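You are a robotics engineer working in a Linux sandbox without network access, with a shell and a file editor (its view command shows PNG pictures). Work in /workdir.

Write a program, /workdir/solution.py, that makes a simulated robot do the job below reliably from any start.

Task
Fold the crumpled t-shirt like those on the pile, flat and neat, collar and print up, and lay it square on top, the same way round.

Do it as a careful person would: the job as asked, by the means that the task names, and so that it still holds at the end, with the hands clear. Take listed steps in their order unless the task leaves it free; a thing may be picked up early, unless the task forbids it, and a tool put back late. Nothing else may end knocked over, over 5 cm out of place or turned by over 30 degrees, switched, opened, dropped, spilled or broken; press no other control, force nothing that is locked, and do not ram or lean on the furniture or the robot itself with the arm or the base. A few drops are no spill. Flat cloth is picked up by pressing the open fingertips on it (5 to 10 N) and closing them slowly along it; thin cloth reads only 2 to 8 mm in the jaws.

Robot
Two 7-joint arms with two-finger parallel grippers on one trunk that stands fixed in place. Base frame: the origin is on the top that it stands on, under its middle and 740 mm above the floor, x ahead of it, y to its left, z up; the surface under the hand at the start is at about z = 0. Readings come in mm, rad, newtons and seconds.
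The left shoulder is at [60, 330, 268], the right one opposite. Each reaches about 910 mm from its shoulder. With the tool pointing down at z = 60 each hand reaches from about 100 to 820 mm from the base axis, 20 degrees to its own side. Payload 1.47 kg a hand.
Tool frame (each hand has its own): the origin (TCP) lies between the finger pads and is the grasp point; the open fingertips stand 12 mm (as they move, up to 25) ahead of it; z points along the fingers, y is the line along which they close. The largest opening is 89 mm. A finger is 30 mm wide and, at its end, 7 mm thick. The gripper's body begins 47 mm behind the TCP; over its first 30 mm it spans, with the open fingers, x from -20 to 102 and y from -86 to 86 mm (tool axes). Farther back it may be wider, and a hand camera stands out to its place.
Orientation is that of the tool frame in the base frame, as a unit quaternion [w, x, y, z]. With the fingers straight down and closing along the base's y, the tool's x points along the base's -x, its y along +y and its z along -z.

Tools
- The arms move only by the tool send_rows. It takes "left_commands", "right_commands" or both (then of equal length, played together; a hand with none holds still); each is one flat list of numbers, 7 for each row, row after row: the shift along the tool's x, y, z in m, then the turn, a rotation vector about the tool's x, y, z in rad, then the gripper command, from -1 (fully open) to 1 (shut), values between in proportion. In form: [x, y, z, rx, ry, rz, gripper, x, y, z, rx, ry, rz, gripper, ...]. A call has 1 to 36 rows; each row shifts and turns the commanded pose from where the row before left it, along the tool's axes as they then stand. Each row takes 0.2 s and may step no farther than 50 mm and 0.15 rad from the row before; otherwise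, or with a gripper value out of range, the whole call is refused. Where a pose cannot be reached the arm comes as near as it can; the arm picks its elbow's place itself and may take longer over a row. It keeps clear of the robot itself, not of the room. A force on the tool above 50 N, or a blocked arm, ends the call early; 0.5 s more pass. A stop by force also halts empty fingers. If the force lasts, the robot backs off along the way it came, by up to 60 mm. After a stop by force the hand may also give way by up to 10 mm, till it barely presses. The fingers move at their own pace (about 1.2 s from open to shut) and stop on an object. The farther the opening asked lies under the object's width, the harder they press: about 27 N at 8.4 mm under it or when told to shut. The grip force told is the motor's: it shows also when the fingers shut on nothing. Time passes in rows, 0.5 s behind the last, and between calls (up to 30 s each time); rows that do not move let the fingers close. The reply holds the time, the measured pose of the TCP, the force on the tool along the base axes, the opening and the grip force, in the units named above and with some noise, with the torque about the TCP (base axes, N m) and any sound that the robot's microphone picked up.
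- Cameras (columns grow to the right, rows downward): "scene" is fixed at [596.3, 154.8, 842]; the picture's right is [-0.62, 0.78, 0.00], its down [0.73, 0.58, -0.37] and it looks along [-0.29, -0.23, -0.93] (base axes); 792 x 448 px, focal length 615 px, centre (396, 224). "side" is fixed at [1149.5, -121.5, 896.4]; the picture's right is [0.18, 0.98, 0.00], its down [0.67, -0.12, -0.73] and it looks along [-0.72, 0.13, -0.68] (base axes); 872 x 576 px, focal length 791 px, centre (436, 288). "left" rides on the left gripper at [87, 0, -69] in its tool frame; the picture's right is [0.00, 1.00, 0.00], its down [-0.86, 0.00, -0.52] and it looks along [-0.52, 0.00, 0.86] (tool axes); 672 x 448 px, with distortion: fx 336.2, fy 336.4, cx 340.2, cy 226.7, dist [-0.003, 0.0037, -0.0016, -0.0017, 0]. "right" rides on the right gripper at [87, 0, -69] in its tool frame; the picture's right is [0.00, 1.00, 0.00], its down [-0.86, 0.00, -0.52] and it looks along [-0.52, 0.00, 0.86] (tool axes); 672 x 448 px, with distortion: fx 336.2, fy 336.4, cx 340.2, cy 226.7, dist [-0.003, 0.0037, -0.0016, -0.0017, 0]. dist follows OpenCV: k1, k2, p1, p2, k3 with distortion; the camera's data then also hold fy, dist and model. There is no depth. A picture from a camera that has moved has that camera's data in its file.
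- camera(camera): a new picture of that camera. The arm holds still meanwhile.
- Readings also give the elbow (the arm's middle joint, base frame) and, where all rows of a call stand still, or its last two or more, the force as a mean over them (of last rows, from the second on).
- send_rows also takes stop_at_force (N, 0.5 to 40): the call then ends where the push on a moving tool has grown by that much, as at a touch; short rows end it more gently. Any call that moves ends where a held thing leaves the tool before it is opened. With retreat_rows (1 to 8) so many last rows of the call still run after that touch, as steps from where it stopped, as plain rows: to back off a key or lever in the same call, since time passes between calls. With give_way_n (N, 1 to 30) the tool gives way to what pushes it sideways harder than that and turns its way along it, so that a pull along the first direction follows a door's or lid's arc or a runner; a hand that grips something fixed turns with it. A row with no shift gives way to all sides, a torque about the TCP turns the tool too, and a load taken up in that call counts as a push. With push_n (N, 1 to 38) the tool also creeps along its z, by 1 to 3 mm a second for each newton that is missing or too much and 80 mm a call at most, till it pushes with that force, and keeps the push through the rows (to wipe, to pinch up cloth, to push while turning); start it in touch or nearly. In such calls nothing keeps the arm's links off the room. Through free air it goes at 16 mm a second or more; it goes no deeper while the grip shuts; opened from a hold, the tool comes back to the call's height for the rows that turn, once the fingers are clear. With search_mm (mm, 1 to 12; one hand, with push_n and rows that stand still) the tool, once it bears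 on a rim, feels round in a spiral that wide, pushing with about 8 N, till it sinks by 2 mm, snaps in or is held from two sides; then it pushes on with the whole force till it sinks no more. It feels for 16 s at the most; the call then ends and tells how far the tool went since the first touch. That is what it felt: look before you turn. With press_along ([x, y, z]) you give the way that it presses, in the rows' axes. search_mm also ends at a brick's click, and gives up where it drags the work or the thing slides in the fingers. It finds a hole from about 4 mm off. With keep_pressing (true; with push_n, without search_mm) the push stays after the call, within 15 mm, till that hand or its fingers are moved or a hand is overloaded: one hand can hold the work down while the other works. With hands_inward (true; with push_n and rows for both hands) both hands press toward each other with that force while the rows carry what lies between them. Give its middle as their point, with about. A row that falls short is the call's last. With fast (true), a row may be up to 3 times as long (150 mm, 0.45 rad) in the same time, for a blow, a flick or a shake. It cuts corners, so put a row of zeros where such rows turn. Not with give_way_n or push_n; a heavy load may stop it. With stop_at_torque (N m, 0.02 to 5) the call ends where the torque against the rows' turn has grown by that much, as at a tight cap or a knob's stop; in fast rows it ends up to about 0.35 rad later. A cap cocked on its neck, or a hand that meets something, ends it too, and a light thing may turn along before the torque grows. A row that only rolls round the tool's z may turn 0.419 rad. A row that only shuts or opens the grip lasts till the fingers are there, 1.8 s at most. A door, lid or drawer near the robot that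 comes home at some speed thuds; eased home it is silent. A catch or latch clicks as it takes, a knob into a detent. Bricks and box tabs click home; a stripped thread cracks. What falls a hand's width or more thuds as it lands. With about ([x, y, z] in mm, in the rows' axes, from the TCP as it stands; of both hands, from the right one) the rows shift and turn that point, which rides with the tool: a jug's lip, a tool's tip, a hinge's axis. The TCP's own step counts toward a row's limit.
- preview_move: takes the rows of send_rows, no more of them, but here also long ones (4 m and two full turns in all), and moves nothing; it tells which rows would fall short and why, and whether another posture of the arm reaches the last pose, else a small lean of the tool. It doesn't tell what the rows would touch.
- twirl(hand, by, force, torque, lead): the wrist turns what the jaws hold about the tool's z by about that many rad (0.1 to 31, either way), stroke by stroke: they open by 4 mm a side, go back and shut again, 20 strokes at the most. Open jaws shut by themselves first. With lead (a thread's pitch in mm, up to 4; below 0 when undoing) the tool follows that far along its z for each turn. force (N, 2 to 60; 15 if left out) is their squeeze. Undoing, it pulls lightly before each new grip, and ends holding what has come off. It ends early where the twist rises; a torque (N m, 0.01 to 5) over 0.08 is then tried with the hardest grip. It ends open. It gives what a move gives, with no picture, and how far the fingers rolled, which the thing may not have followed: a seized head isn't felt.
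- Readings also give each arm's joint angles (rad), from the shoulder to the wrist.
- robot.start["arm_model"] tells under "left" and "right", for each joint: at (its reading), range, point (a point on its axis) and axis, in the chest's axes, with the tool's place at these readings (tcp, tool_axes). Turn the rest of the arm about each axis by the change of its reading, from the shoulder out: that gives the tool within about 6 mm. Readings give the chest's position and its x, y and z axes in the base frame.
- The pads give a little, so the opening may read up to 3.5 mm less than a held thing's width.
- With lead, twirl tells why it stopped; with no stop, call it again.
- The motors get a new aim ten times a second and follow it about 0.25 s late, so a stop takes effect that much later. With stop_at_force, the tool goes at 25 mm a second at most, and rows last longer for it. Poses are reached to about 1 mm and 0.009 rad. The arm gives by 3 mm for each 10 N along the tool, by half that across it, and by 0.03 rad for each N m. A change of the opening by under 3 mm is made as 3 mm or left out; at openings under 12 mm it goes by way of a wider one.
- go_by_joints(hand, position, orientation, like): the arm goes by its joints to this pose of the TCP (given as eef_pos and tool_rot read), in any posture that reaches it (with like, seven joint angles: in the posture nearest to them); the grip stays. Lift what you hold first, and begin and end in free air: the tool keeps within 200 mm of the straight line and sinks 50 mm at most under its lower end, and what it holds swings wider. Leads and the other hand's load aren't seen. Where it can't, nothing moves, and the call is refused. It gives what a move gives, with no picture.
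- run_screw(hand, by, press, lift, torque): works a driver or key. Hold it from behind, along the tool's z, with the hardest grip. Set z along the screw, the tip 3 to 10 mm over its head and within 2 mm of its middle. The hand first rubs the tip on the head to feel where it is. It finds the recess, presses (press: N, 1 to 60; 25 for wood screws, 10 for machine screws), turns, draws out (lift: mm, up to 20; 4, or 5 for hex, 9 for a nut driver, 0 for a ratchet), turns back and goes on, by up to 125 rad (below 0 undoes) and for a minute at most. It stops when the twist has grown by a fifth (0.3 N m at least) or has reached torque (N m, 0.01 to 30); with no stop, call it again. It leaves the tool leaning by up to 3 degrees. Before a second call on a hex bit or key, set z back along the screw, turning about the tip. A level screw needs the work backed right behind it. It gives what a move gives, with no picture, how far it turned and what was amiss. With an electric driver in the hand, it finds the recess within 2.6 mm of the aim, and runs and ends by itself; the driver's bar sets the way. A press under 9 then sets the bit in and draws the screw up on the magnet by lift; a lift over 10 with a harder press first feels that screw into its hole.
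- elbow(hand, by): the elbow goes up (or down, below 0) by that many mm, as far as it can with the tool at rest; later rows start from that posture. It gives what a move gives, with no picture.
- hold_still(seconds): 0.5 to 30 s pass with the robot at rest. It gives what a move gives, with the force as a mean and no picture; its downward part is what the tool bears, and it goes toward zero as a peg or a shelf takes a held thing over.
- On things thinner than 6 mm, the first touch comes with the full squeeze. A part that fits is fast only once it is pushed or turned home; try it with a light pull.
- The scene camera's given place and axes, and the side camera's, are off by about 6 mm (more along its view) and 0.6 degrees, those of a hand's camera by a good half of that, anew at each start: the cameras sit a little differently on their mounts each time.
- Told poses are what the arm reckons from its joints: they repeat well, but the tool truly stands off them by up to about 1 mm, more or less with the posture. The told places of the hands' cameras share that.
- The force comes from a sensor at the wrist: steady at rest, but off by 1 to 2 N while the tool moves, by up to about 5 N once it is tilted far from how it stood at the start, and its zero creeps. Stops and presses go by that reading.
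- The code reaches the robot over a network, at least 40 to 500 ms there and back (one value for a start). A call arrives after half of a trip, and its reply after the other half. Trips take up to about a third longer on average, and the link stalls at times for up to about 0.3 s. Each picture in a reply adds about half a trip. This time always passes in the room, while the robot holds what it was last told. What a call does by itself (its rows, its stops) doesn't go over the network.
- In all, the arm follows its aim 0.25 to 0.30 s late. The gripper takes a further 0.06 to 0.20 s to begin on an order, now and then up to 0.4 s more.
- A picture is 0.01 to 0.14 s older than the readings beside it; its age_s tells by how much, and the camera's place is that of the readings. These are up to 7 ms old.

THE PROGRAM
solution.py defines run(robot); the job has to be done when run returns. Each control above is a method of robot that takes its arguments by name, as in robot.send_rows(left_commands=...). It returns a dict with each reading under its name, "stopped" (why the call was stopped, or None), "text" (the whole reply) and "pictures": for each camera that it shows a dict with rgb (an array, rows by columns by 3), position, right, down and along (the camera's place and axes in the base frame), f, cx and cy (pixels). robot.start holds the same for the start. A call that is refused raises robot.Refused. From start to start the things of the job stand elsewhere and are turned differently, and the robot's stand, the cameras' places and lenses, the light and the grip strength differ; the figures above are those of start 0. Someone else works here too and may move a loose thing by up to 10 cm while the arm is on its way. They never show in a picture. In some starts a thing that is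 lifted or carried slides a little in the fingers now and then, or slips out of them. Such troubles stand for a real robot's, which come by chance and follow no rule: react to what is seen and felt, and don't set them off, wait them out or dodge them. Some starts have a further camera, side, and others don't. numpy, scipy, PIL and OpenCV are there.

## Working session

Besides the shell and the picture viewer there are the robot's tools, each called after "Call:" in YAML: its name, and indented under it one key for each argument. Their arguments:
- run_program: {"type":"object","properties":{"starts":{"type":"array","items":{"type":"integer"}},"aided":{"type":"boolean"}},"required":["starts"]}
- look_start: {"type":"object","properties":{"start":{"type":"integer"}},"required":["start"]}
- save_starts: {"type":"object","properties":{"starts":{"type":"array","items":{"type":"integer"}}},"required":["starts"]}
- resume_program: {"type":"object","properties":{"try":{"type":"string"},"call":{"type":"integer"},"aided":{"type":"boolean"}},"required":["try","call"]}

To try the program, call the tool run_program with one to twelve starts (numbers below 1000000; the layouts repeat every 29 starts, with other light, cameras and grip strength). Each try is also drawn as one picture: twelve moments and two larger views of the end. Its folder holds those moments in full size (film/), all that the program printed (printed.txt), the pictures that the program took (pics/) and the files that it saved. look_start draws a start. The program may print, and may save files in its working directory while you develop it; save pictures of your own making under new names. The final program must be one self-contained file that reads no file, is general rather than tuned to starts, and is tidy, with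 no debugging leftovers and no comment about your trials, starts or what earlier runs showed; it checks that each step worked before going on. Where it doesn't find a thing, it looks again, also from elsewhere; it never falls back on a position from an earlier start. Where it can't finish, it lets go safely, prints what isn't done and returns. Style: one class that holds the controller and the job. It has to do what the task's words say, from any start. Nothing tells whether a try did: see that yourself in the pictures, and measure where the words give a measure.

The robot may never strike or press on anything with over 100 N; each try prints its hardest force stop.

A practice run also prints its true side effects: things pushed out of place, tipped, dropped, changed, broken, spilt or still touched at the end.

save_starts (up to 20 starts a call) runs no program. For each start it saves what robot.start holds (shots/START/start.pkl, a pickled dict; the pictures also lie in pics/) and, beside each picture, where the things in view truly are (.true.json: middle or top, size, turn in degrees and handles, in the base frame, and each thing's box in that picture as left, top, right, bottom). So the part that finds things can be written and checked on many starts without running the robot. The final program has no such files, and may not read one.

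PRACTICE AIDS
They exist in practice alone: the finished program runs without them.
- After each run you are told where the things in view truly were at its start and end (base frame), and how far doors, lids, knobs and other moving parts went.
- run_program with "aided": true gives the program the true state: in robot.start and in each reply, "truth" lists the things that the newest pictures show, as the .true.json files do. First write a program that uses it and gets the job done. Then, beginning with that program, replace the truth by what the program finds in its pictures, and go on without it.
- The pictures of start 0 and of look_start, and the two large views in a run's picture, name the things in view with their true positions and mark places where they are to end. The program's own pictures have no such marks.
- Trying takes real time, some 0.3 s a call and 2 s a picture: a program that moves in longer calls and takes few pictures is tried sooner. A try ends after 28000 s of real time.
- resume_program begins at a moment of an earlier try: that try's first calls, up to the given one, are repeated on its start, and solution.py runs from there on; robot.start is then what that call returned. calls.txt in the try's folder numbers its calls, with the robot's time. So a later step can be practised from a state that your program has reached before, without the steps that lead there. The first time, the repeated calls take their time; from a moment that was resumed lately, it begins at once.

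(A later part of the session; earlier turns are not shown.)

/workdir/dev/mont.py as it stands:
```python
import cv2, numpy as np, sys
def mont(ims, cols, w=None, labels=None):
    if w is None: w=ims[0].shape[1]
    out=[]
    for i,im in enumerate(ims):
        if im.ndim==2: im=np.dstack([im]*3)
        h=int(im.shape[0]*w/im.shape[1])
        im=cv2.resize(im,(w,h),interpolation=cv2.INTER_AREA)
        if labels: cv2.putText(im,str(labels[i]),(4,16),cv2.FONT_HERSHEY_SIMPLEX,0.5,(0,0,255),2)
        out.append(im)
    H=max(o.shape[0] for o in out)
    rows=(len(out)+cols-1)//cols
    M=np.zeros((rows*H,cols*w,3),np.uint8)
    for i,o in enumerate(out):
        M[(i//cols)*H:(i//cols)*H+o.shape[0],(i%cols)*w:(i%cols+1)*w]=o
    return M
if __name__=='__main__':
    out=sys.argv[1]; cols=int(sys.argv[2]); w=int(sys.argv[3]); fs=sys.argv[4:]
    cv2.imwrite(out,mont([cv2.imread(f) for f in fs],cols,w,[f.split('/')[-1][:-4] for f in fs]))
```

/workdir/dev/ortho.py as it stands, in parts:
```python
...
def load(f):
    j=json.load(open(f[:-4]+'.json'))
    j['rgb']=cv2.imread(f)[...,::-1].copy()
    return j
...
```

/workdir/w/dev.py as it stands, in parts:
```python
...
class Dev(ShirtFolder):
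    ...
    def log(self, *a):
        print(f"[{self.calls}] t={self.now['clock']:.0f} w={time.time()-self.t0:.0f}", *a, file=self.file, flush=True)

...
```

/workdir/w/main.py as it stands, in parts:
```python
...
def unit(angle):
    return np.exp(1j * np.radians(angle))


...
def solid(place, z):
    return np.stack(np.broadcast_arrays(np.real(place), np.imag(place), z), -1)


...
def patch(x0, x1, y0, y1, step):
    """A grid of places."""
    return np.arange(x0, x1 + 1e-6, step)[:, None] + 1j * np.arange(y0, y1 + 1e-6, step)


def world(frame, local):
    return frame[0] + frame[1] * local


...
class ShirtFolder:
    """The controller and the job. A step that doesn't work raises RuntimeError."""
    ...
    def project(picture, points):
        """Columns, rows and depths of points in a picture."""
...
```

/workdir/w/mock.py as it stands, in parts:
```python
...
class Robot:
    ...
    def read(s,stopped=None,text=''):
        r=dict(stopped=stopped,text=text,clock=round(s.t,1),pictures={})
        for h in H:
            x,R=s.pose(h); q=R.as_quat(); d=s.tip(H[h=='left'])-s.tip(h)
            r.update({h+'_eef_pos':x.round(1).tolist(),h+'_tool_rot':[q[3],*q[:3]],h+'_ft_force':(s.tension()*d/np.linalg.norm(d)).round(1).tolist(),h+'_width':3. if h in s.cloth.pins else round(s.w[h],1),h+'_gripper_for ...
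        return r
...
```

View /tmp/a.png

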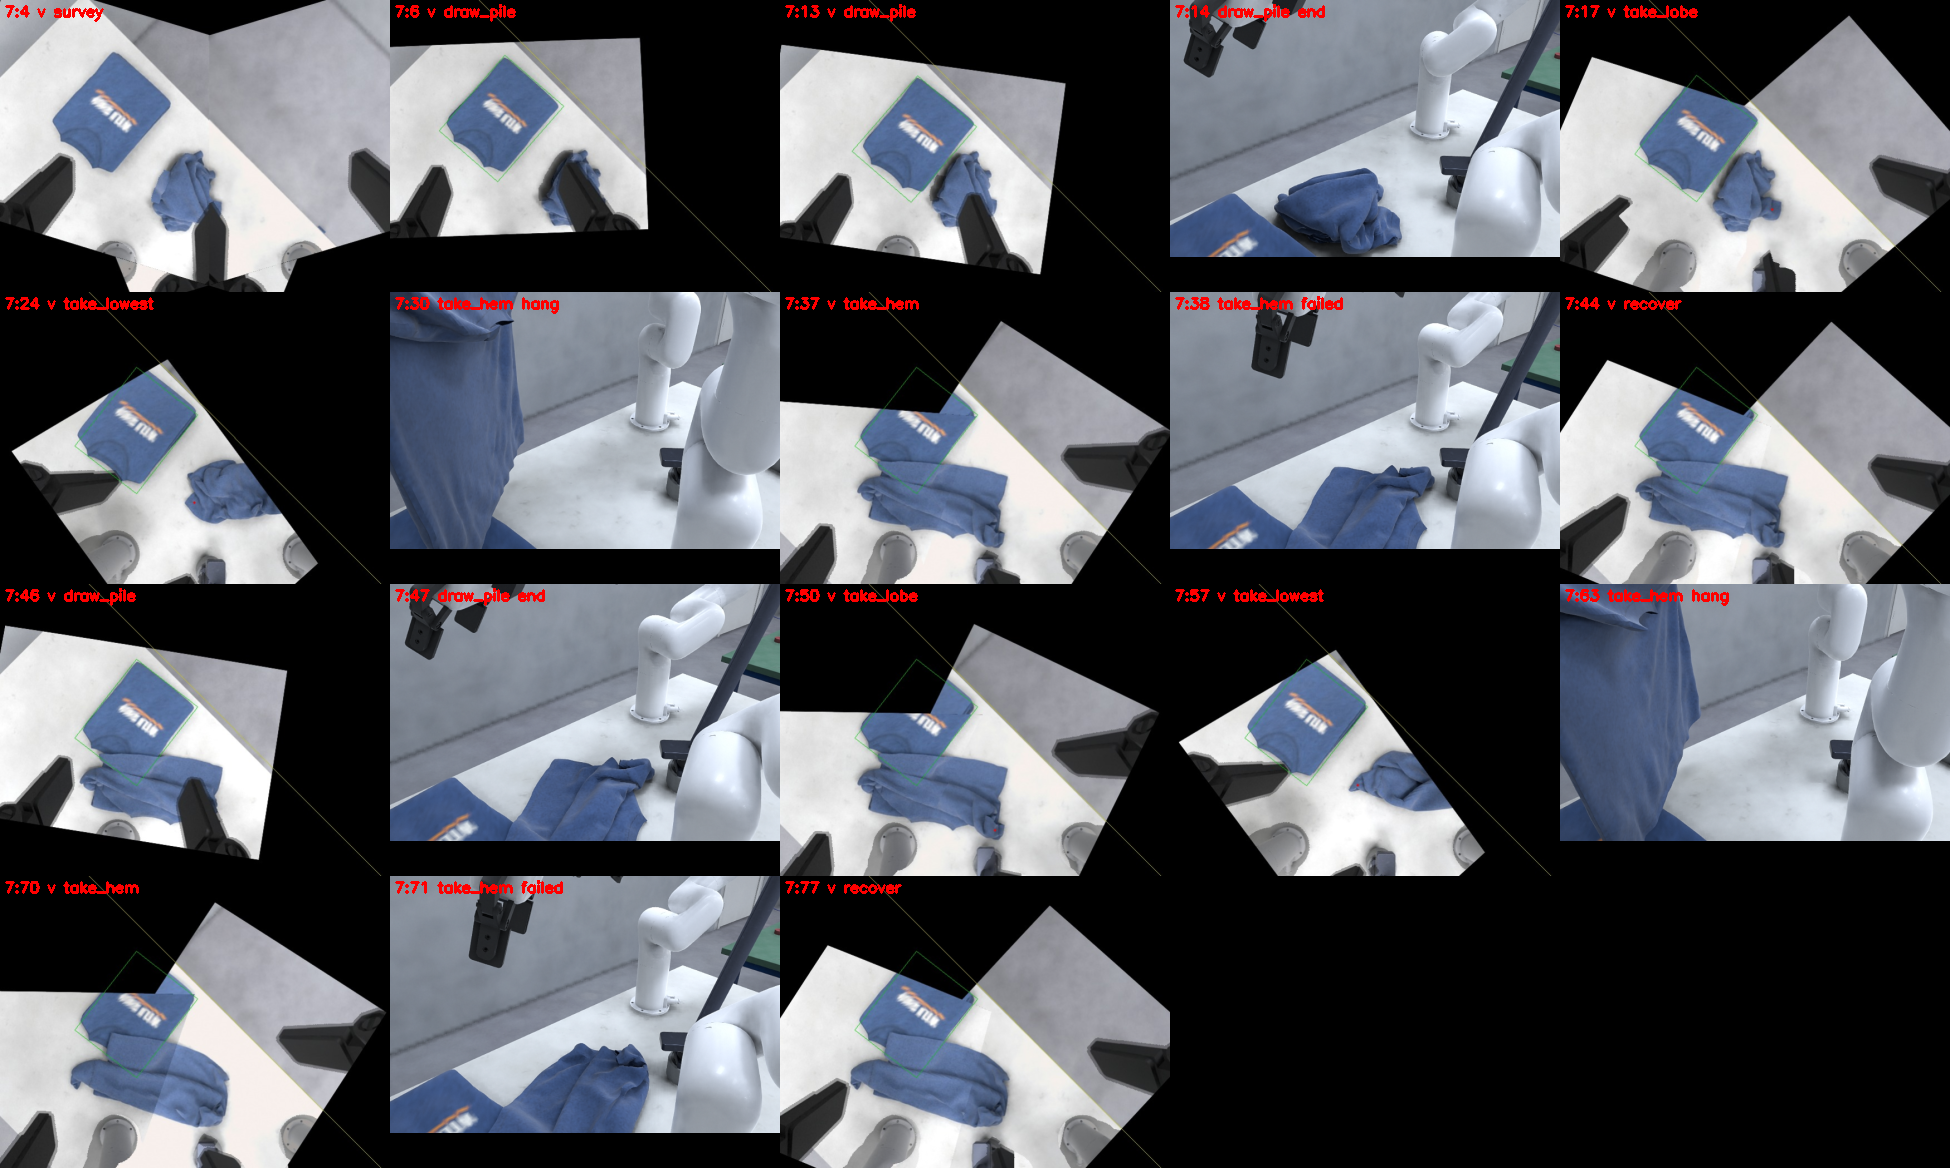

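View /tmp/b.png

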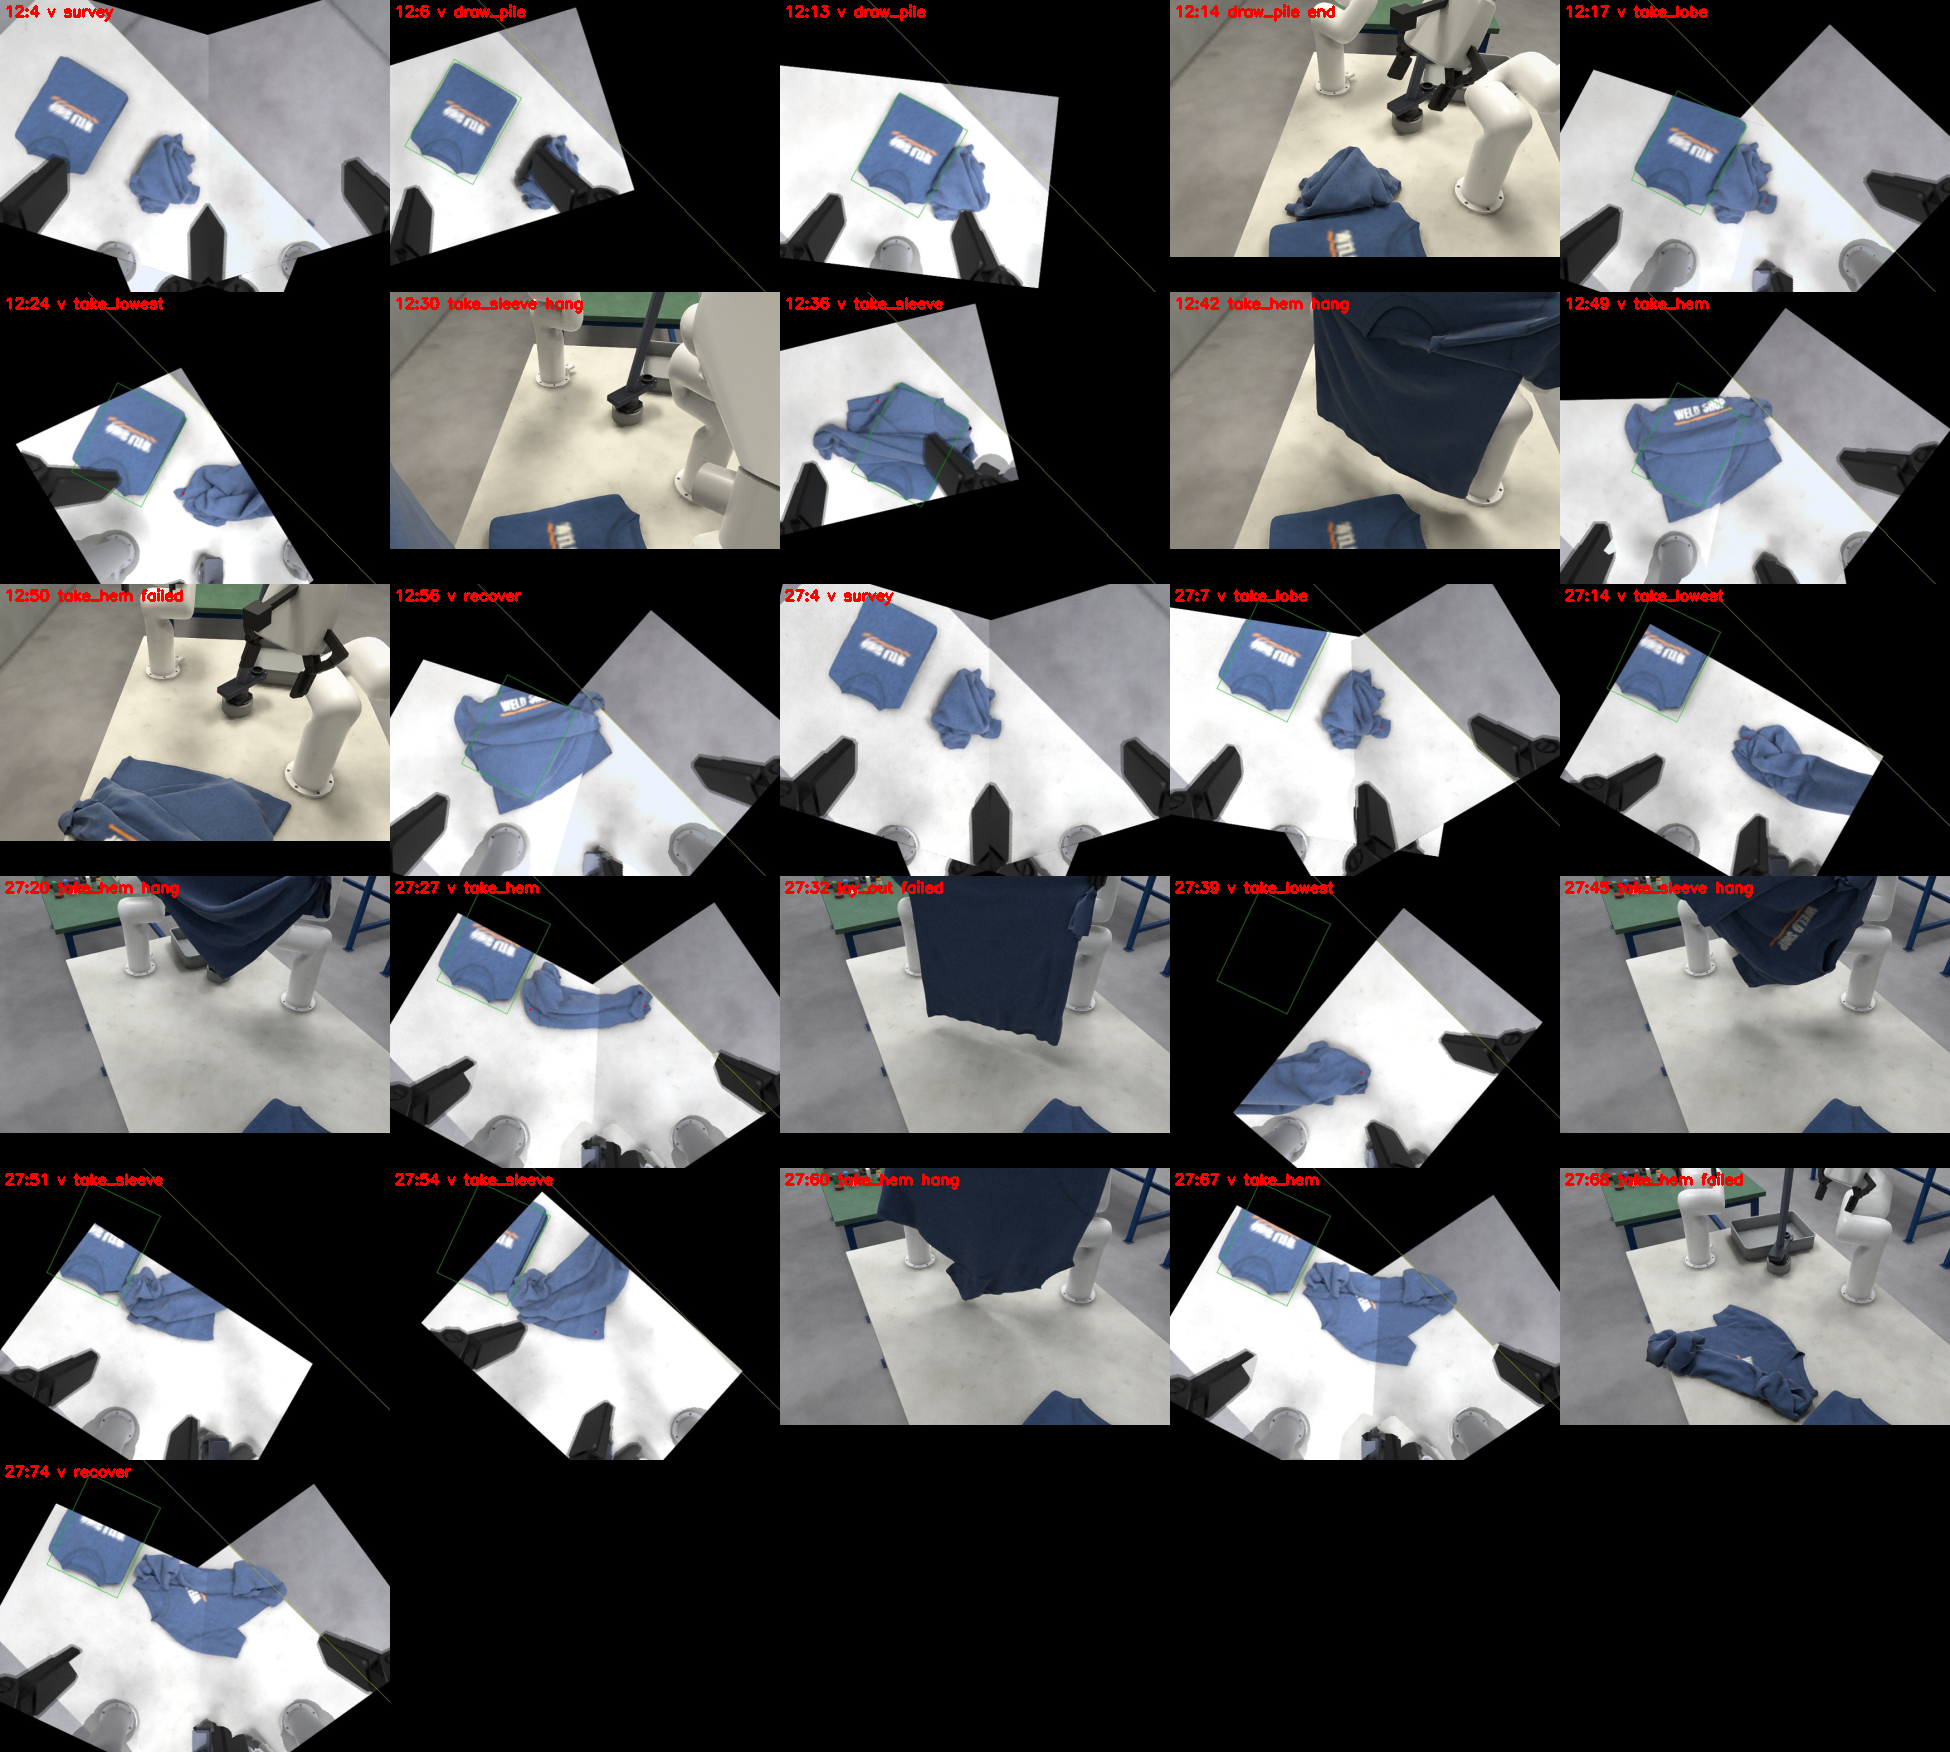

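View /tmp/c.png

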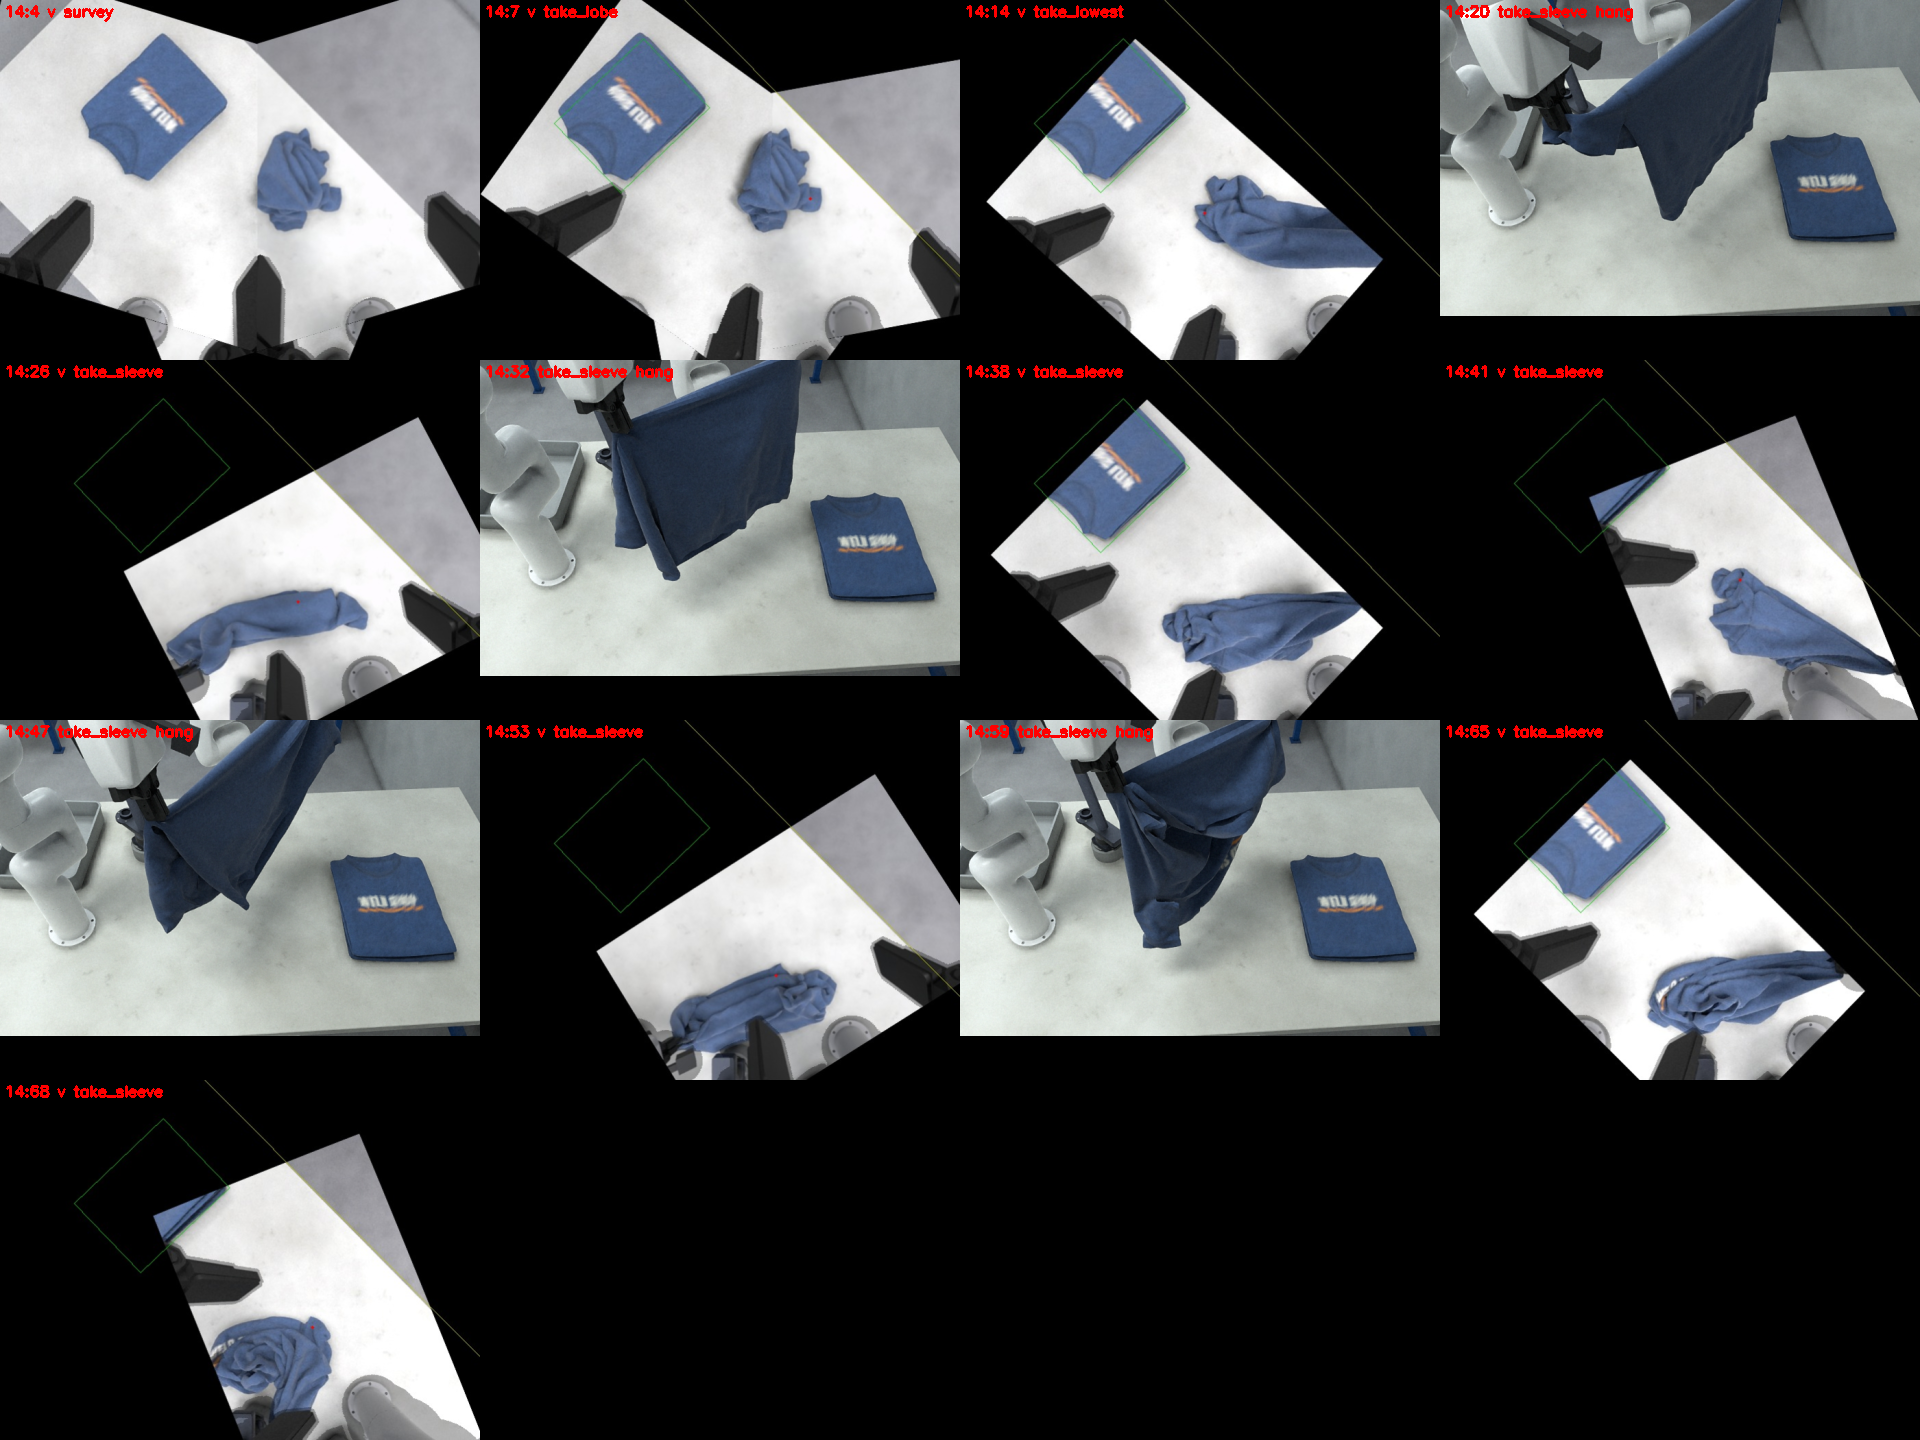

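```bash
cd /workdir; ls runs | cut -d_ -f1 | uniq -c | tr '\n' ' '; for r in 013 014 015 016 017 018 020; do python3 /tmp/h.py $r 2>/dev/null | awk -v r=$r '/^runs/{split($0,a,"start"); split(a[2],b,"/"); printf "\n%s/%s: ", r, b[1]} /=====/{printf "[%s] ", substr($NF,1,11)} /HANG/{sub(/.*HANG /,""); gsub(/\/[A-Z0-9]+:[0-9]+/,""); sub(/ z .*/,""); gsub(/w=/,""); gsub(/span /,"="); printf "{%s} ", $0} /FAILED/{printf "FAIL "}' | sed 's/\[take_lobe\] \[take_lowest\]/LL/g; s/\[take_sleeve\]/TS/g; s/\[take_hem\]/TH/g; s/\[halve\].*//; s/\[draw_pile\]//' | cut -c1-420; done
```

```text
      1 003       1 004       4 005       7 006       1 007       1 008      12 010      12 011      12 012       1 013       1 014      12 015       5 016      12 017      12 018       8 019      12 020 
013/8: [open_out] 

014/10: [open_out] 

015/0: [open_out] {l S3:30 3.5 r S2:20 6.1 =620} {l H0:17 3.5 r H1:44 1.6 =393} 
015/2: [open_out] {l H1:21 5.6 r S3:11 3.6 =655} {l S2:32 4.3 r S3:9 3.6 =630} {l H1:20 1.5 r H0:13 4.1 =421} [change_hand] {l H1:18 1.5 r H0:15 3.2 =341} {l H0:30 5.2 r H1:28 4.3 =308} 
015/5: [open_out] {l S3:25 4.0 r H1:27 4.4 =718} {l S2:31 3.6 r H1:38 4.0 =496} {l S3:89 4.0 r H1:38 4.0 =651} {l S3:90 4.0 r S2:26 4.0 =609} FAIL [recover] [open_out] {l S3:13 5.2 r S2:27 6.8 =640} {l S3:16 5.2 r N:215 2.8 =353} {l S3:18 4.0 r H1:51 3.2 =385} {l S2:36 4.0 r H1:35 3.2 =452} [change_hand] {l S2:39 4.0 r H1:40 2.8 =339} 
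015/6: [open_out] {l N:31 3.3 r H1:47 4.0 =563} FAIL [recover] [open_out] {l N:40 4.3 r H1:41 5.0 =604} {l N:39 4.3 r H1:249 3.6 =365} FAIL [recover] FAIL 
015/8: [open_out] FAIL [recover] [open_out] {l N:141 3.6 r H1:183 3.2 =550} FAIL [recover] [open_out] FAIL [recover] [open_out] {l N:33 4.0 r H0:172 2.9 =642} FAIL [recover] 
015/10: [open_out] {l H0:33 6.7 r N:40 6.4 =562} FAIL [recover] FAIL 
015/13: [open_out] {l H0:33 4.0 r S2:37 4.4 =650} FAIL [recover] [open_out] {l H0:50 2.9 r S2:35 8.5 =657} {l H0:44 2.3 r H1:28 2.9 =417} 
015/14: [open_out] {l H0:42 5.2 r S2:35 6.0 =665} {l S3:36 3.6 r S2:35 5.6 =612} {l H0:46 4.1 r H1:47 2.8 =392} 
015/17: [open_out] {l H0:44 5.6 r S2:28 6.4 =687} {l S3:24 3.6 r S2:29 6.0 =562} {l H1:39 6.8 r S2:31 5.2 =407} [change_hand] {l H1:50 6.0 r S2:30 4.8 =341} {l S2:10 6.0 r H1:36 3.2 =418} FAIL [recover] [open_out] {l S2:41 4.4 r H0:84 3.6 =639} {l S3:28 4.0 r H0:74 3.6 =405} [change_hand] {l S3:27 4.0 r H0:81 3.6 =340} {l H0:23 6.0 r S3:44 4.0 =373} FAIL [recover] 
015/19: [open_out] {l H0:32 4.9 r S2:25 4.1 =713} {l H0:3 5.1 r S2:26 4.1 =631} {l H0:101 3.2 r S2:26 4.1 =597} {l H0:113 3.2 r S3:61 1.9 =419} [change_hand] {l H0:114 2.7 r S3:62 1.6 =337} {l S3:20 5.1 r H0:38 5.7 =395} FAIL [recover] 
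015/21: [open_out] {l S3:5 5.1 r H1:61 4.8 =572} {l N:28 2.7 r H1:72 4.8 =611} {l H0:175 3.7 r H1:74 4.8 =346} {l N:232 2.0 r S3:119 5.1 =345} {l H0:92 4.4 r N:104 4.8 =442} [change_hand] {l H0:88 4.1 r N:114 4.1 =340} {l S3:117 6.5 r H0:38 6.1 =417} FAIL [recover] 
015/23: [open_out] {l H0:43 4.0 r S2:23 4.3 =717} {l S3:21 3.2 r S2:23 4.3 =641} {l H0:23 5.2 r H1:38 2.9 =417} 

016/0: 
016/13: 
016/17: 
016/23: 
016/25: 

017/0: LL TS {l H0:34 5.1 r S2:28 4.0 =682} TH {l S3:33 3.5 r S2:29 4.0 =606} {l H0:33 3.5 r H1:23 3.5 =413} 
017/1: LL TS {l H0:20 4.7 r S2:44 4.0 =694} TH {l S3:24 3.6 r S2:44 4.0 =619} FAIL [recover] [take_lowest] TS {l S3:25 3.6 r S2:17 2.9 =695} TH {l S3:25 3.6 r H1:129 2.5 =619} FAIL [recover] 
017/2: LL TS {l H0:34 5.2 r S2:24 4.1 =667} TH {l S3:17 3.6 r S2:23 4.1 =644} {l H0:32 3.6 r H1:16 3.6 =406} 
017/3: LL TS {l H0:35 4.4 r S2:49 4.1 =701} TH {l S3:24 4.4 r S2:48 4.1 =635} {l H0:40 3.6 r H1:21 3.6 =394} 
017/4: LL TS {l H0:37 4.4 r S2:30 4.4 =692} TH {l S3:31 3.6 r S2:24 4.4 =645} FAIL [recover] 
017/5: LL TS {l H0:29 4.0 r S2:44 4.4 =714} TH {l S3:24 3.6 r S2:45 4.4 =619} FAIL [recover] [take_lowest] TS {l S3:25 3.6 r S2:6 6.4 =630} TH {l S3:25 3.6 r H0:162 2.8 =506} FAIL [recover] 
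017/6: LL TS {l H0:29 6.3 r S2:20 5.0 =712} TH {l S3:27 3.6 r S2:22 5.0 =612} FAIL [recover] LL TS {l H0:35 5.0 r N:180 3.6 =434} TH {l H1:76 3.3 r N:186 4.0 =406} {l H0:21 4.3 r S3:38 4.0 =462} [change_hand] {l H0:21 4.0 r S3:39 3.6 =359} FAIL {l H0:30 33.7 r S3:83 33.7 =356} {l H0:30 33.7 r S3:83 33.7 =356} [recover] 
017/8: LL TS {l H0:25 6.5 r S2:37 4.0 =627} TH {l H0:317 2.5 r S2:37 4.0 =426} FAIL [recover] [take_lowest] TS {l H0:315 2.5 r H1:140 4.0 =423} TH {l H0:284 2.5 r S3:49 4.7 =415} FAIL [recover] 
017/10: LL TS {l S3:23 3.6 r S2:55 4.5 =504} FAIL [recover] [take_lowest] TS FAIL [recover] 
017/12: LL TS {l H0:36 5.3 r S2:41 4.4 =693} TH {l S3:24 4.4 r S2:41 4.4 =618} FAIL [recover] [take_lowest] TS {l S3:25 3.9 r S2:21 3.9 =660} TH {l S3:25 4.4 r H0:89 3.9 =518} FAIL [recover] 
017/14: LL TS {l H0:42 4.8 r S2:23 4.1 =665} TH {l S3:17 4.3 r S2:23 4.1 =652} {l H0:31 3.6 r H1:31 3.2 =419} 
017/17: LL TS {l H0:42 4.0 r S2:24 4.0 =697} TH {l S3:22 3.6 r S2:24 4.0 =601} FAIL [recover] [take_lowest] TS {l S3:23 3.6 r S2:19 4.8 =608} TH {l S3:23 3.6 r H1:100 4.8 =628} FAIL [recover] 

018/0: LL TS {l H0:28 6.4 r S2:34 4.0 =690} TH {l S3:28 3.5 r S2:34 4.0 =621} {l H0:16 4.0 r H1:15 4.0 =396} 
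018/3: LL TS {l H0:36 4.4 r S2:48 4.1 =677} TH {l S3:21 4.4 r S2:47 4.1 =639} {l H0:29 3.6 r H1:19 3.6 =408} 
018/4: LL TS {l H0:38 4.0 r S2:29 4.0 =714} TH {l S3:36 4.0 r S2:28 4.0 =644} {l H0:27 3.2 r H1:34 4.0 =398} 
018/5: LL TS {l H0:37 4.4 r S2:47 4.0 =705} TH {l S3:22 3.6 r S2:48 4.0 =622} {l H0:32 4.0 r H1:28 3.6 =414} 
018/6: LL TH {l H0:37 5.3 r S2:35 4.0 =633} FAIL [recover] LL TS {l S3:13 4.3 r S2:50 7.3 =536} TS {l S3:13 4.3 r H1:274 4.3 =448} TS {l S3:52 5.6 r H1:271 4.3 =376} TS {l S3:53 5.6 r S2:116 7.6 =437} [recover] 
018/8: LL TH {l S3:52 7.2 r S2:21 4.0 =567} {l H0:97 1.4 r H1:20 3.6 =432} 
018/10: LL TS {l H0:25 4.8 r S2:27 4.5 =687} TH {l S3:30 3.9 r S2:27 4.5 =582} {l H0:26 3.1 r H1:24 3.6 =408} 
018/12: LL TS {l H0:26 8.1 r S2:40 4.4 =695} TH {l S3:21 3.7 r S2:40 4.4 =617} {l H0:32 2.3 r H1:21 3.9 =414} 
018/14: LL TS {l H0:35 6.9 r S2:24 4.3 =694} TH {l S3:19 4.3 r S2:23 4.3 =653} {l H0:37 4.1 r H1:24 3.6 =406} 
018/17: LL TS {l H0:43 6.0 r S2:21 4.4 =669} TH {l S3:27 3.6 r S2:20 4.4 =595} {l H0:37 4.4 r H1:13 4.0 =422} 
018/21: LL TS {l H0:29 4.8 r S2:43 4.1 =718} TH {l S3:17 3.7 r S2:42 3.7 =644} {l H0:34 3.7 r H1:22 3.7 =404} 
018/23: LL TS {l H0:34 4.3 r S2:34 4.0 =704} TH {l S3:27 4.0 r S2:32 4.0 =618} {l H0:33 3.6 r H1:38 3.6 =413} 

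020/0: LL TS {l H0:28 4.0 r S2:32 4.0 =700} TH {l S3:33 3.5 r S2:33 4.0 =623} {l H0:34 4.0 r H1:38 2.9 =430} 
020/2: LL TS {l H0:38 4.8 r S2:25 4.3 =686} TH {l S3:16 3.6 r S2:23 4.1 =652} {l H0:40 3.6 r H1:27 3.2 =406} 
020/5:  LL TS {l H0:19 6.4 r S2:40 4.4 =688} TH {l S3:20 3.6 r S2:44 4.0 =611} {l H0:34 4.4 r H1:24 3.2 =412} 
020/7:  LL TH {l S3:14 4.0 r S2:30 4.3 =630} FAIL [recover] [draw_pile] LL TH {l S3:17 6.5 r S2:52 4.8 =591} FAIL [recover] 
020/9: LL TS {l H0:35 5.2 r S2:28 4.4 =671} TH {l S3:22 3.6 r S2:27 4.0 =629} {l H0:38 3.6 r H1:25 3.6 =407} 
020/10:  LL TS {l H0:31 4.8 r S2:39 3.9 =682} TH {l S3:23 3.6 r S2:39 3.9 =586} {l H0:45 2.0 r H1:30 2.5 =412} 
020/12:  LL TS {l H0:32 6.9 r S2:31 3.9 =655} TH {l S3:66 3.7 r S2:28 3.9 =587} FAIL [recover] 
020/14: LL TS {l S3:74 6.4 r S2:24 4.1 =551} TS {l S3:86 6.4 r S2:274 2.4 =353} TS {l H0:148 4.1 r S2:277 2.0 =435} TS {l H0:150 4.1 r H1:67 2.8 =331} [recover] 
020/17: LL TS {l H0:40 6.8 r S2:21 4.0 =681} TH {l S3:25 3.6 r S2:20 4.0 =598} {l H0:42 3.6 r H1:29 2.8 =428} 
020/19: LL TS {l H0:21 4.1 r S2:33 4.1 =706} TH {l S3:56 3.2 r S2:36 4.1 =560} {l H0:41 3.5 r H1:29 3.5 =415} 
020/23: LL TS {l H0:37 4.0 r S2:50 4.0 =695} TH {l S3:37 3.6 r S2:50 4.0 =602} {l H0:36 4.0 r H1:21 4.3 =400} 
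020/27: LL TH {l H0:44 5.2 r S2:39 4.0 =561} FAIL [recover] [take_lowest] TS {l S3:77 4.0 r H1:142 6.1 =527} TH {l S2:24 4.0 r H1:164 5.7 =566} FAIL [recover] 
```

```bash
cat > /workdir/dev/rect.py <<'E'
"""rectify the last hand pictures of a run in the frame of the pile as last seen before the tuck"""
import sys,glob,re,json,ast,cv2,numpy as np
sys.path.insert(0,'/workdir/dev'); sys.path.insert(0,'/workdir/w')
from mont import mont
import main as M
ims=[];labs=[]
for s in sys.argv[2:]:
    d=f'/workdir/runs/{sys.argv[1]}_start{s}'
    L=open(d+'/log.txt').read().split('\n')
    i=max(k for k,l in enumerate(L) if '===== tuck' in l)
    j=next(k for k in range(i,len(L)) if 'FIND_PILE' in L[k])
    if 'True' not in L[j]: j=max(k for k in range(i) if 'FIND_PILE True' in L[k])
    m=re.search(r"\((-?\d+), (-?\d+)\), '(-?[\d.]+)deg",L[j-1]); fr=(complex(int(m[1]),int(m[2])),M.unit(float(m[3])))
    for h in ('left','right'):
        f=sorted(glob.glob(d+f'/pics/*_{h}.png'))[-1]; p=json.load(open(f[:-4]+'.json')); im=cv2.imread(f)
        G=M.world(fr,M.patch(-220,290,-220,220,1.0))[::-1,::-1]
        u,v,_=M.ShirtFolder.project(p,M.solid(G,55))
        r=cv2.remap(im,u.astype('f'),v.astype('f'),cv2.INTER_CUBIC); r=np.clip((r/255.)**0.7*255*1.1,0,255).astype('uint8').copy()
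        px=lambda a,b:(int(220-b),int(290-a))
        cv2.rectangle(r,px(41+186,143),px(41-186,-143),(0,255,0),1); cv2.rectangle(r,px(41+186+25,168),px(41-186-25,-168),(0,0,255),1);cv2.rectangle(r,px(41+186-25,118),px(41-186+25,-118),(0,0,255),1)
        ims.append(r); labs.append(s+h[0])
cv2.imwrite('/tmp/b.png',mont(ims,int(__import__('os').environ.get('C',6)),330,labs))
E
cd /workdir; cat runs/020_start0/pics/117_left.json | head -c 600; python3 dev/rect.py 020 0 5 17 23 10 19 2
```

```text
{"position": [444.6, 336.1, 557.6], "right": [0.0178, -0.9999, 0.0021], "down": [-0.9998, -0.0178, 0.0079], "along": [-0.0078, -0.0022, -1.0], "f": 336.2, "cx": 340.2, "cy": 226.7, "fy": 336.4, "dist": [-0.003, 0.0037, -0.0016, -0.0017, 0], "model": "radial", "age_s": 0.027}
```

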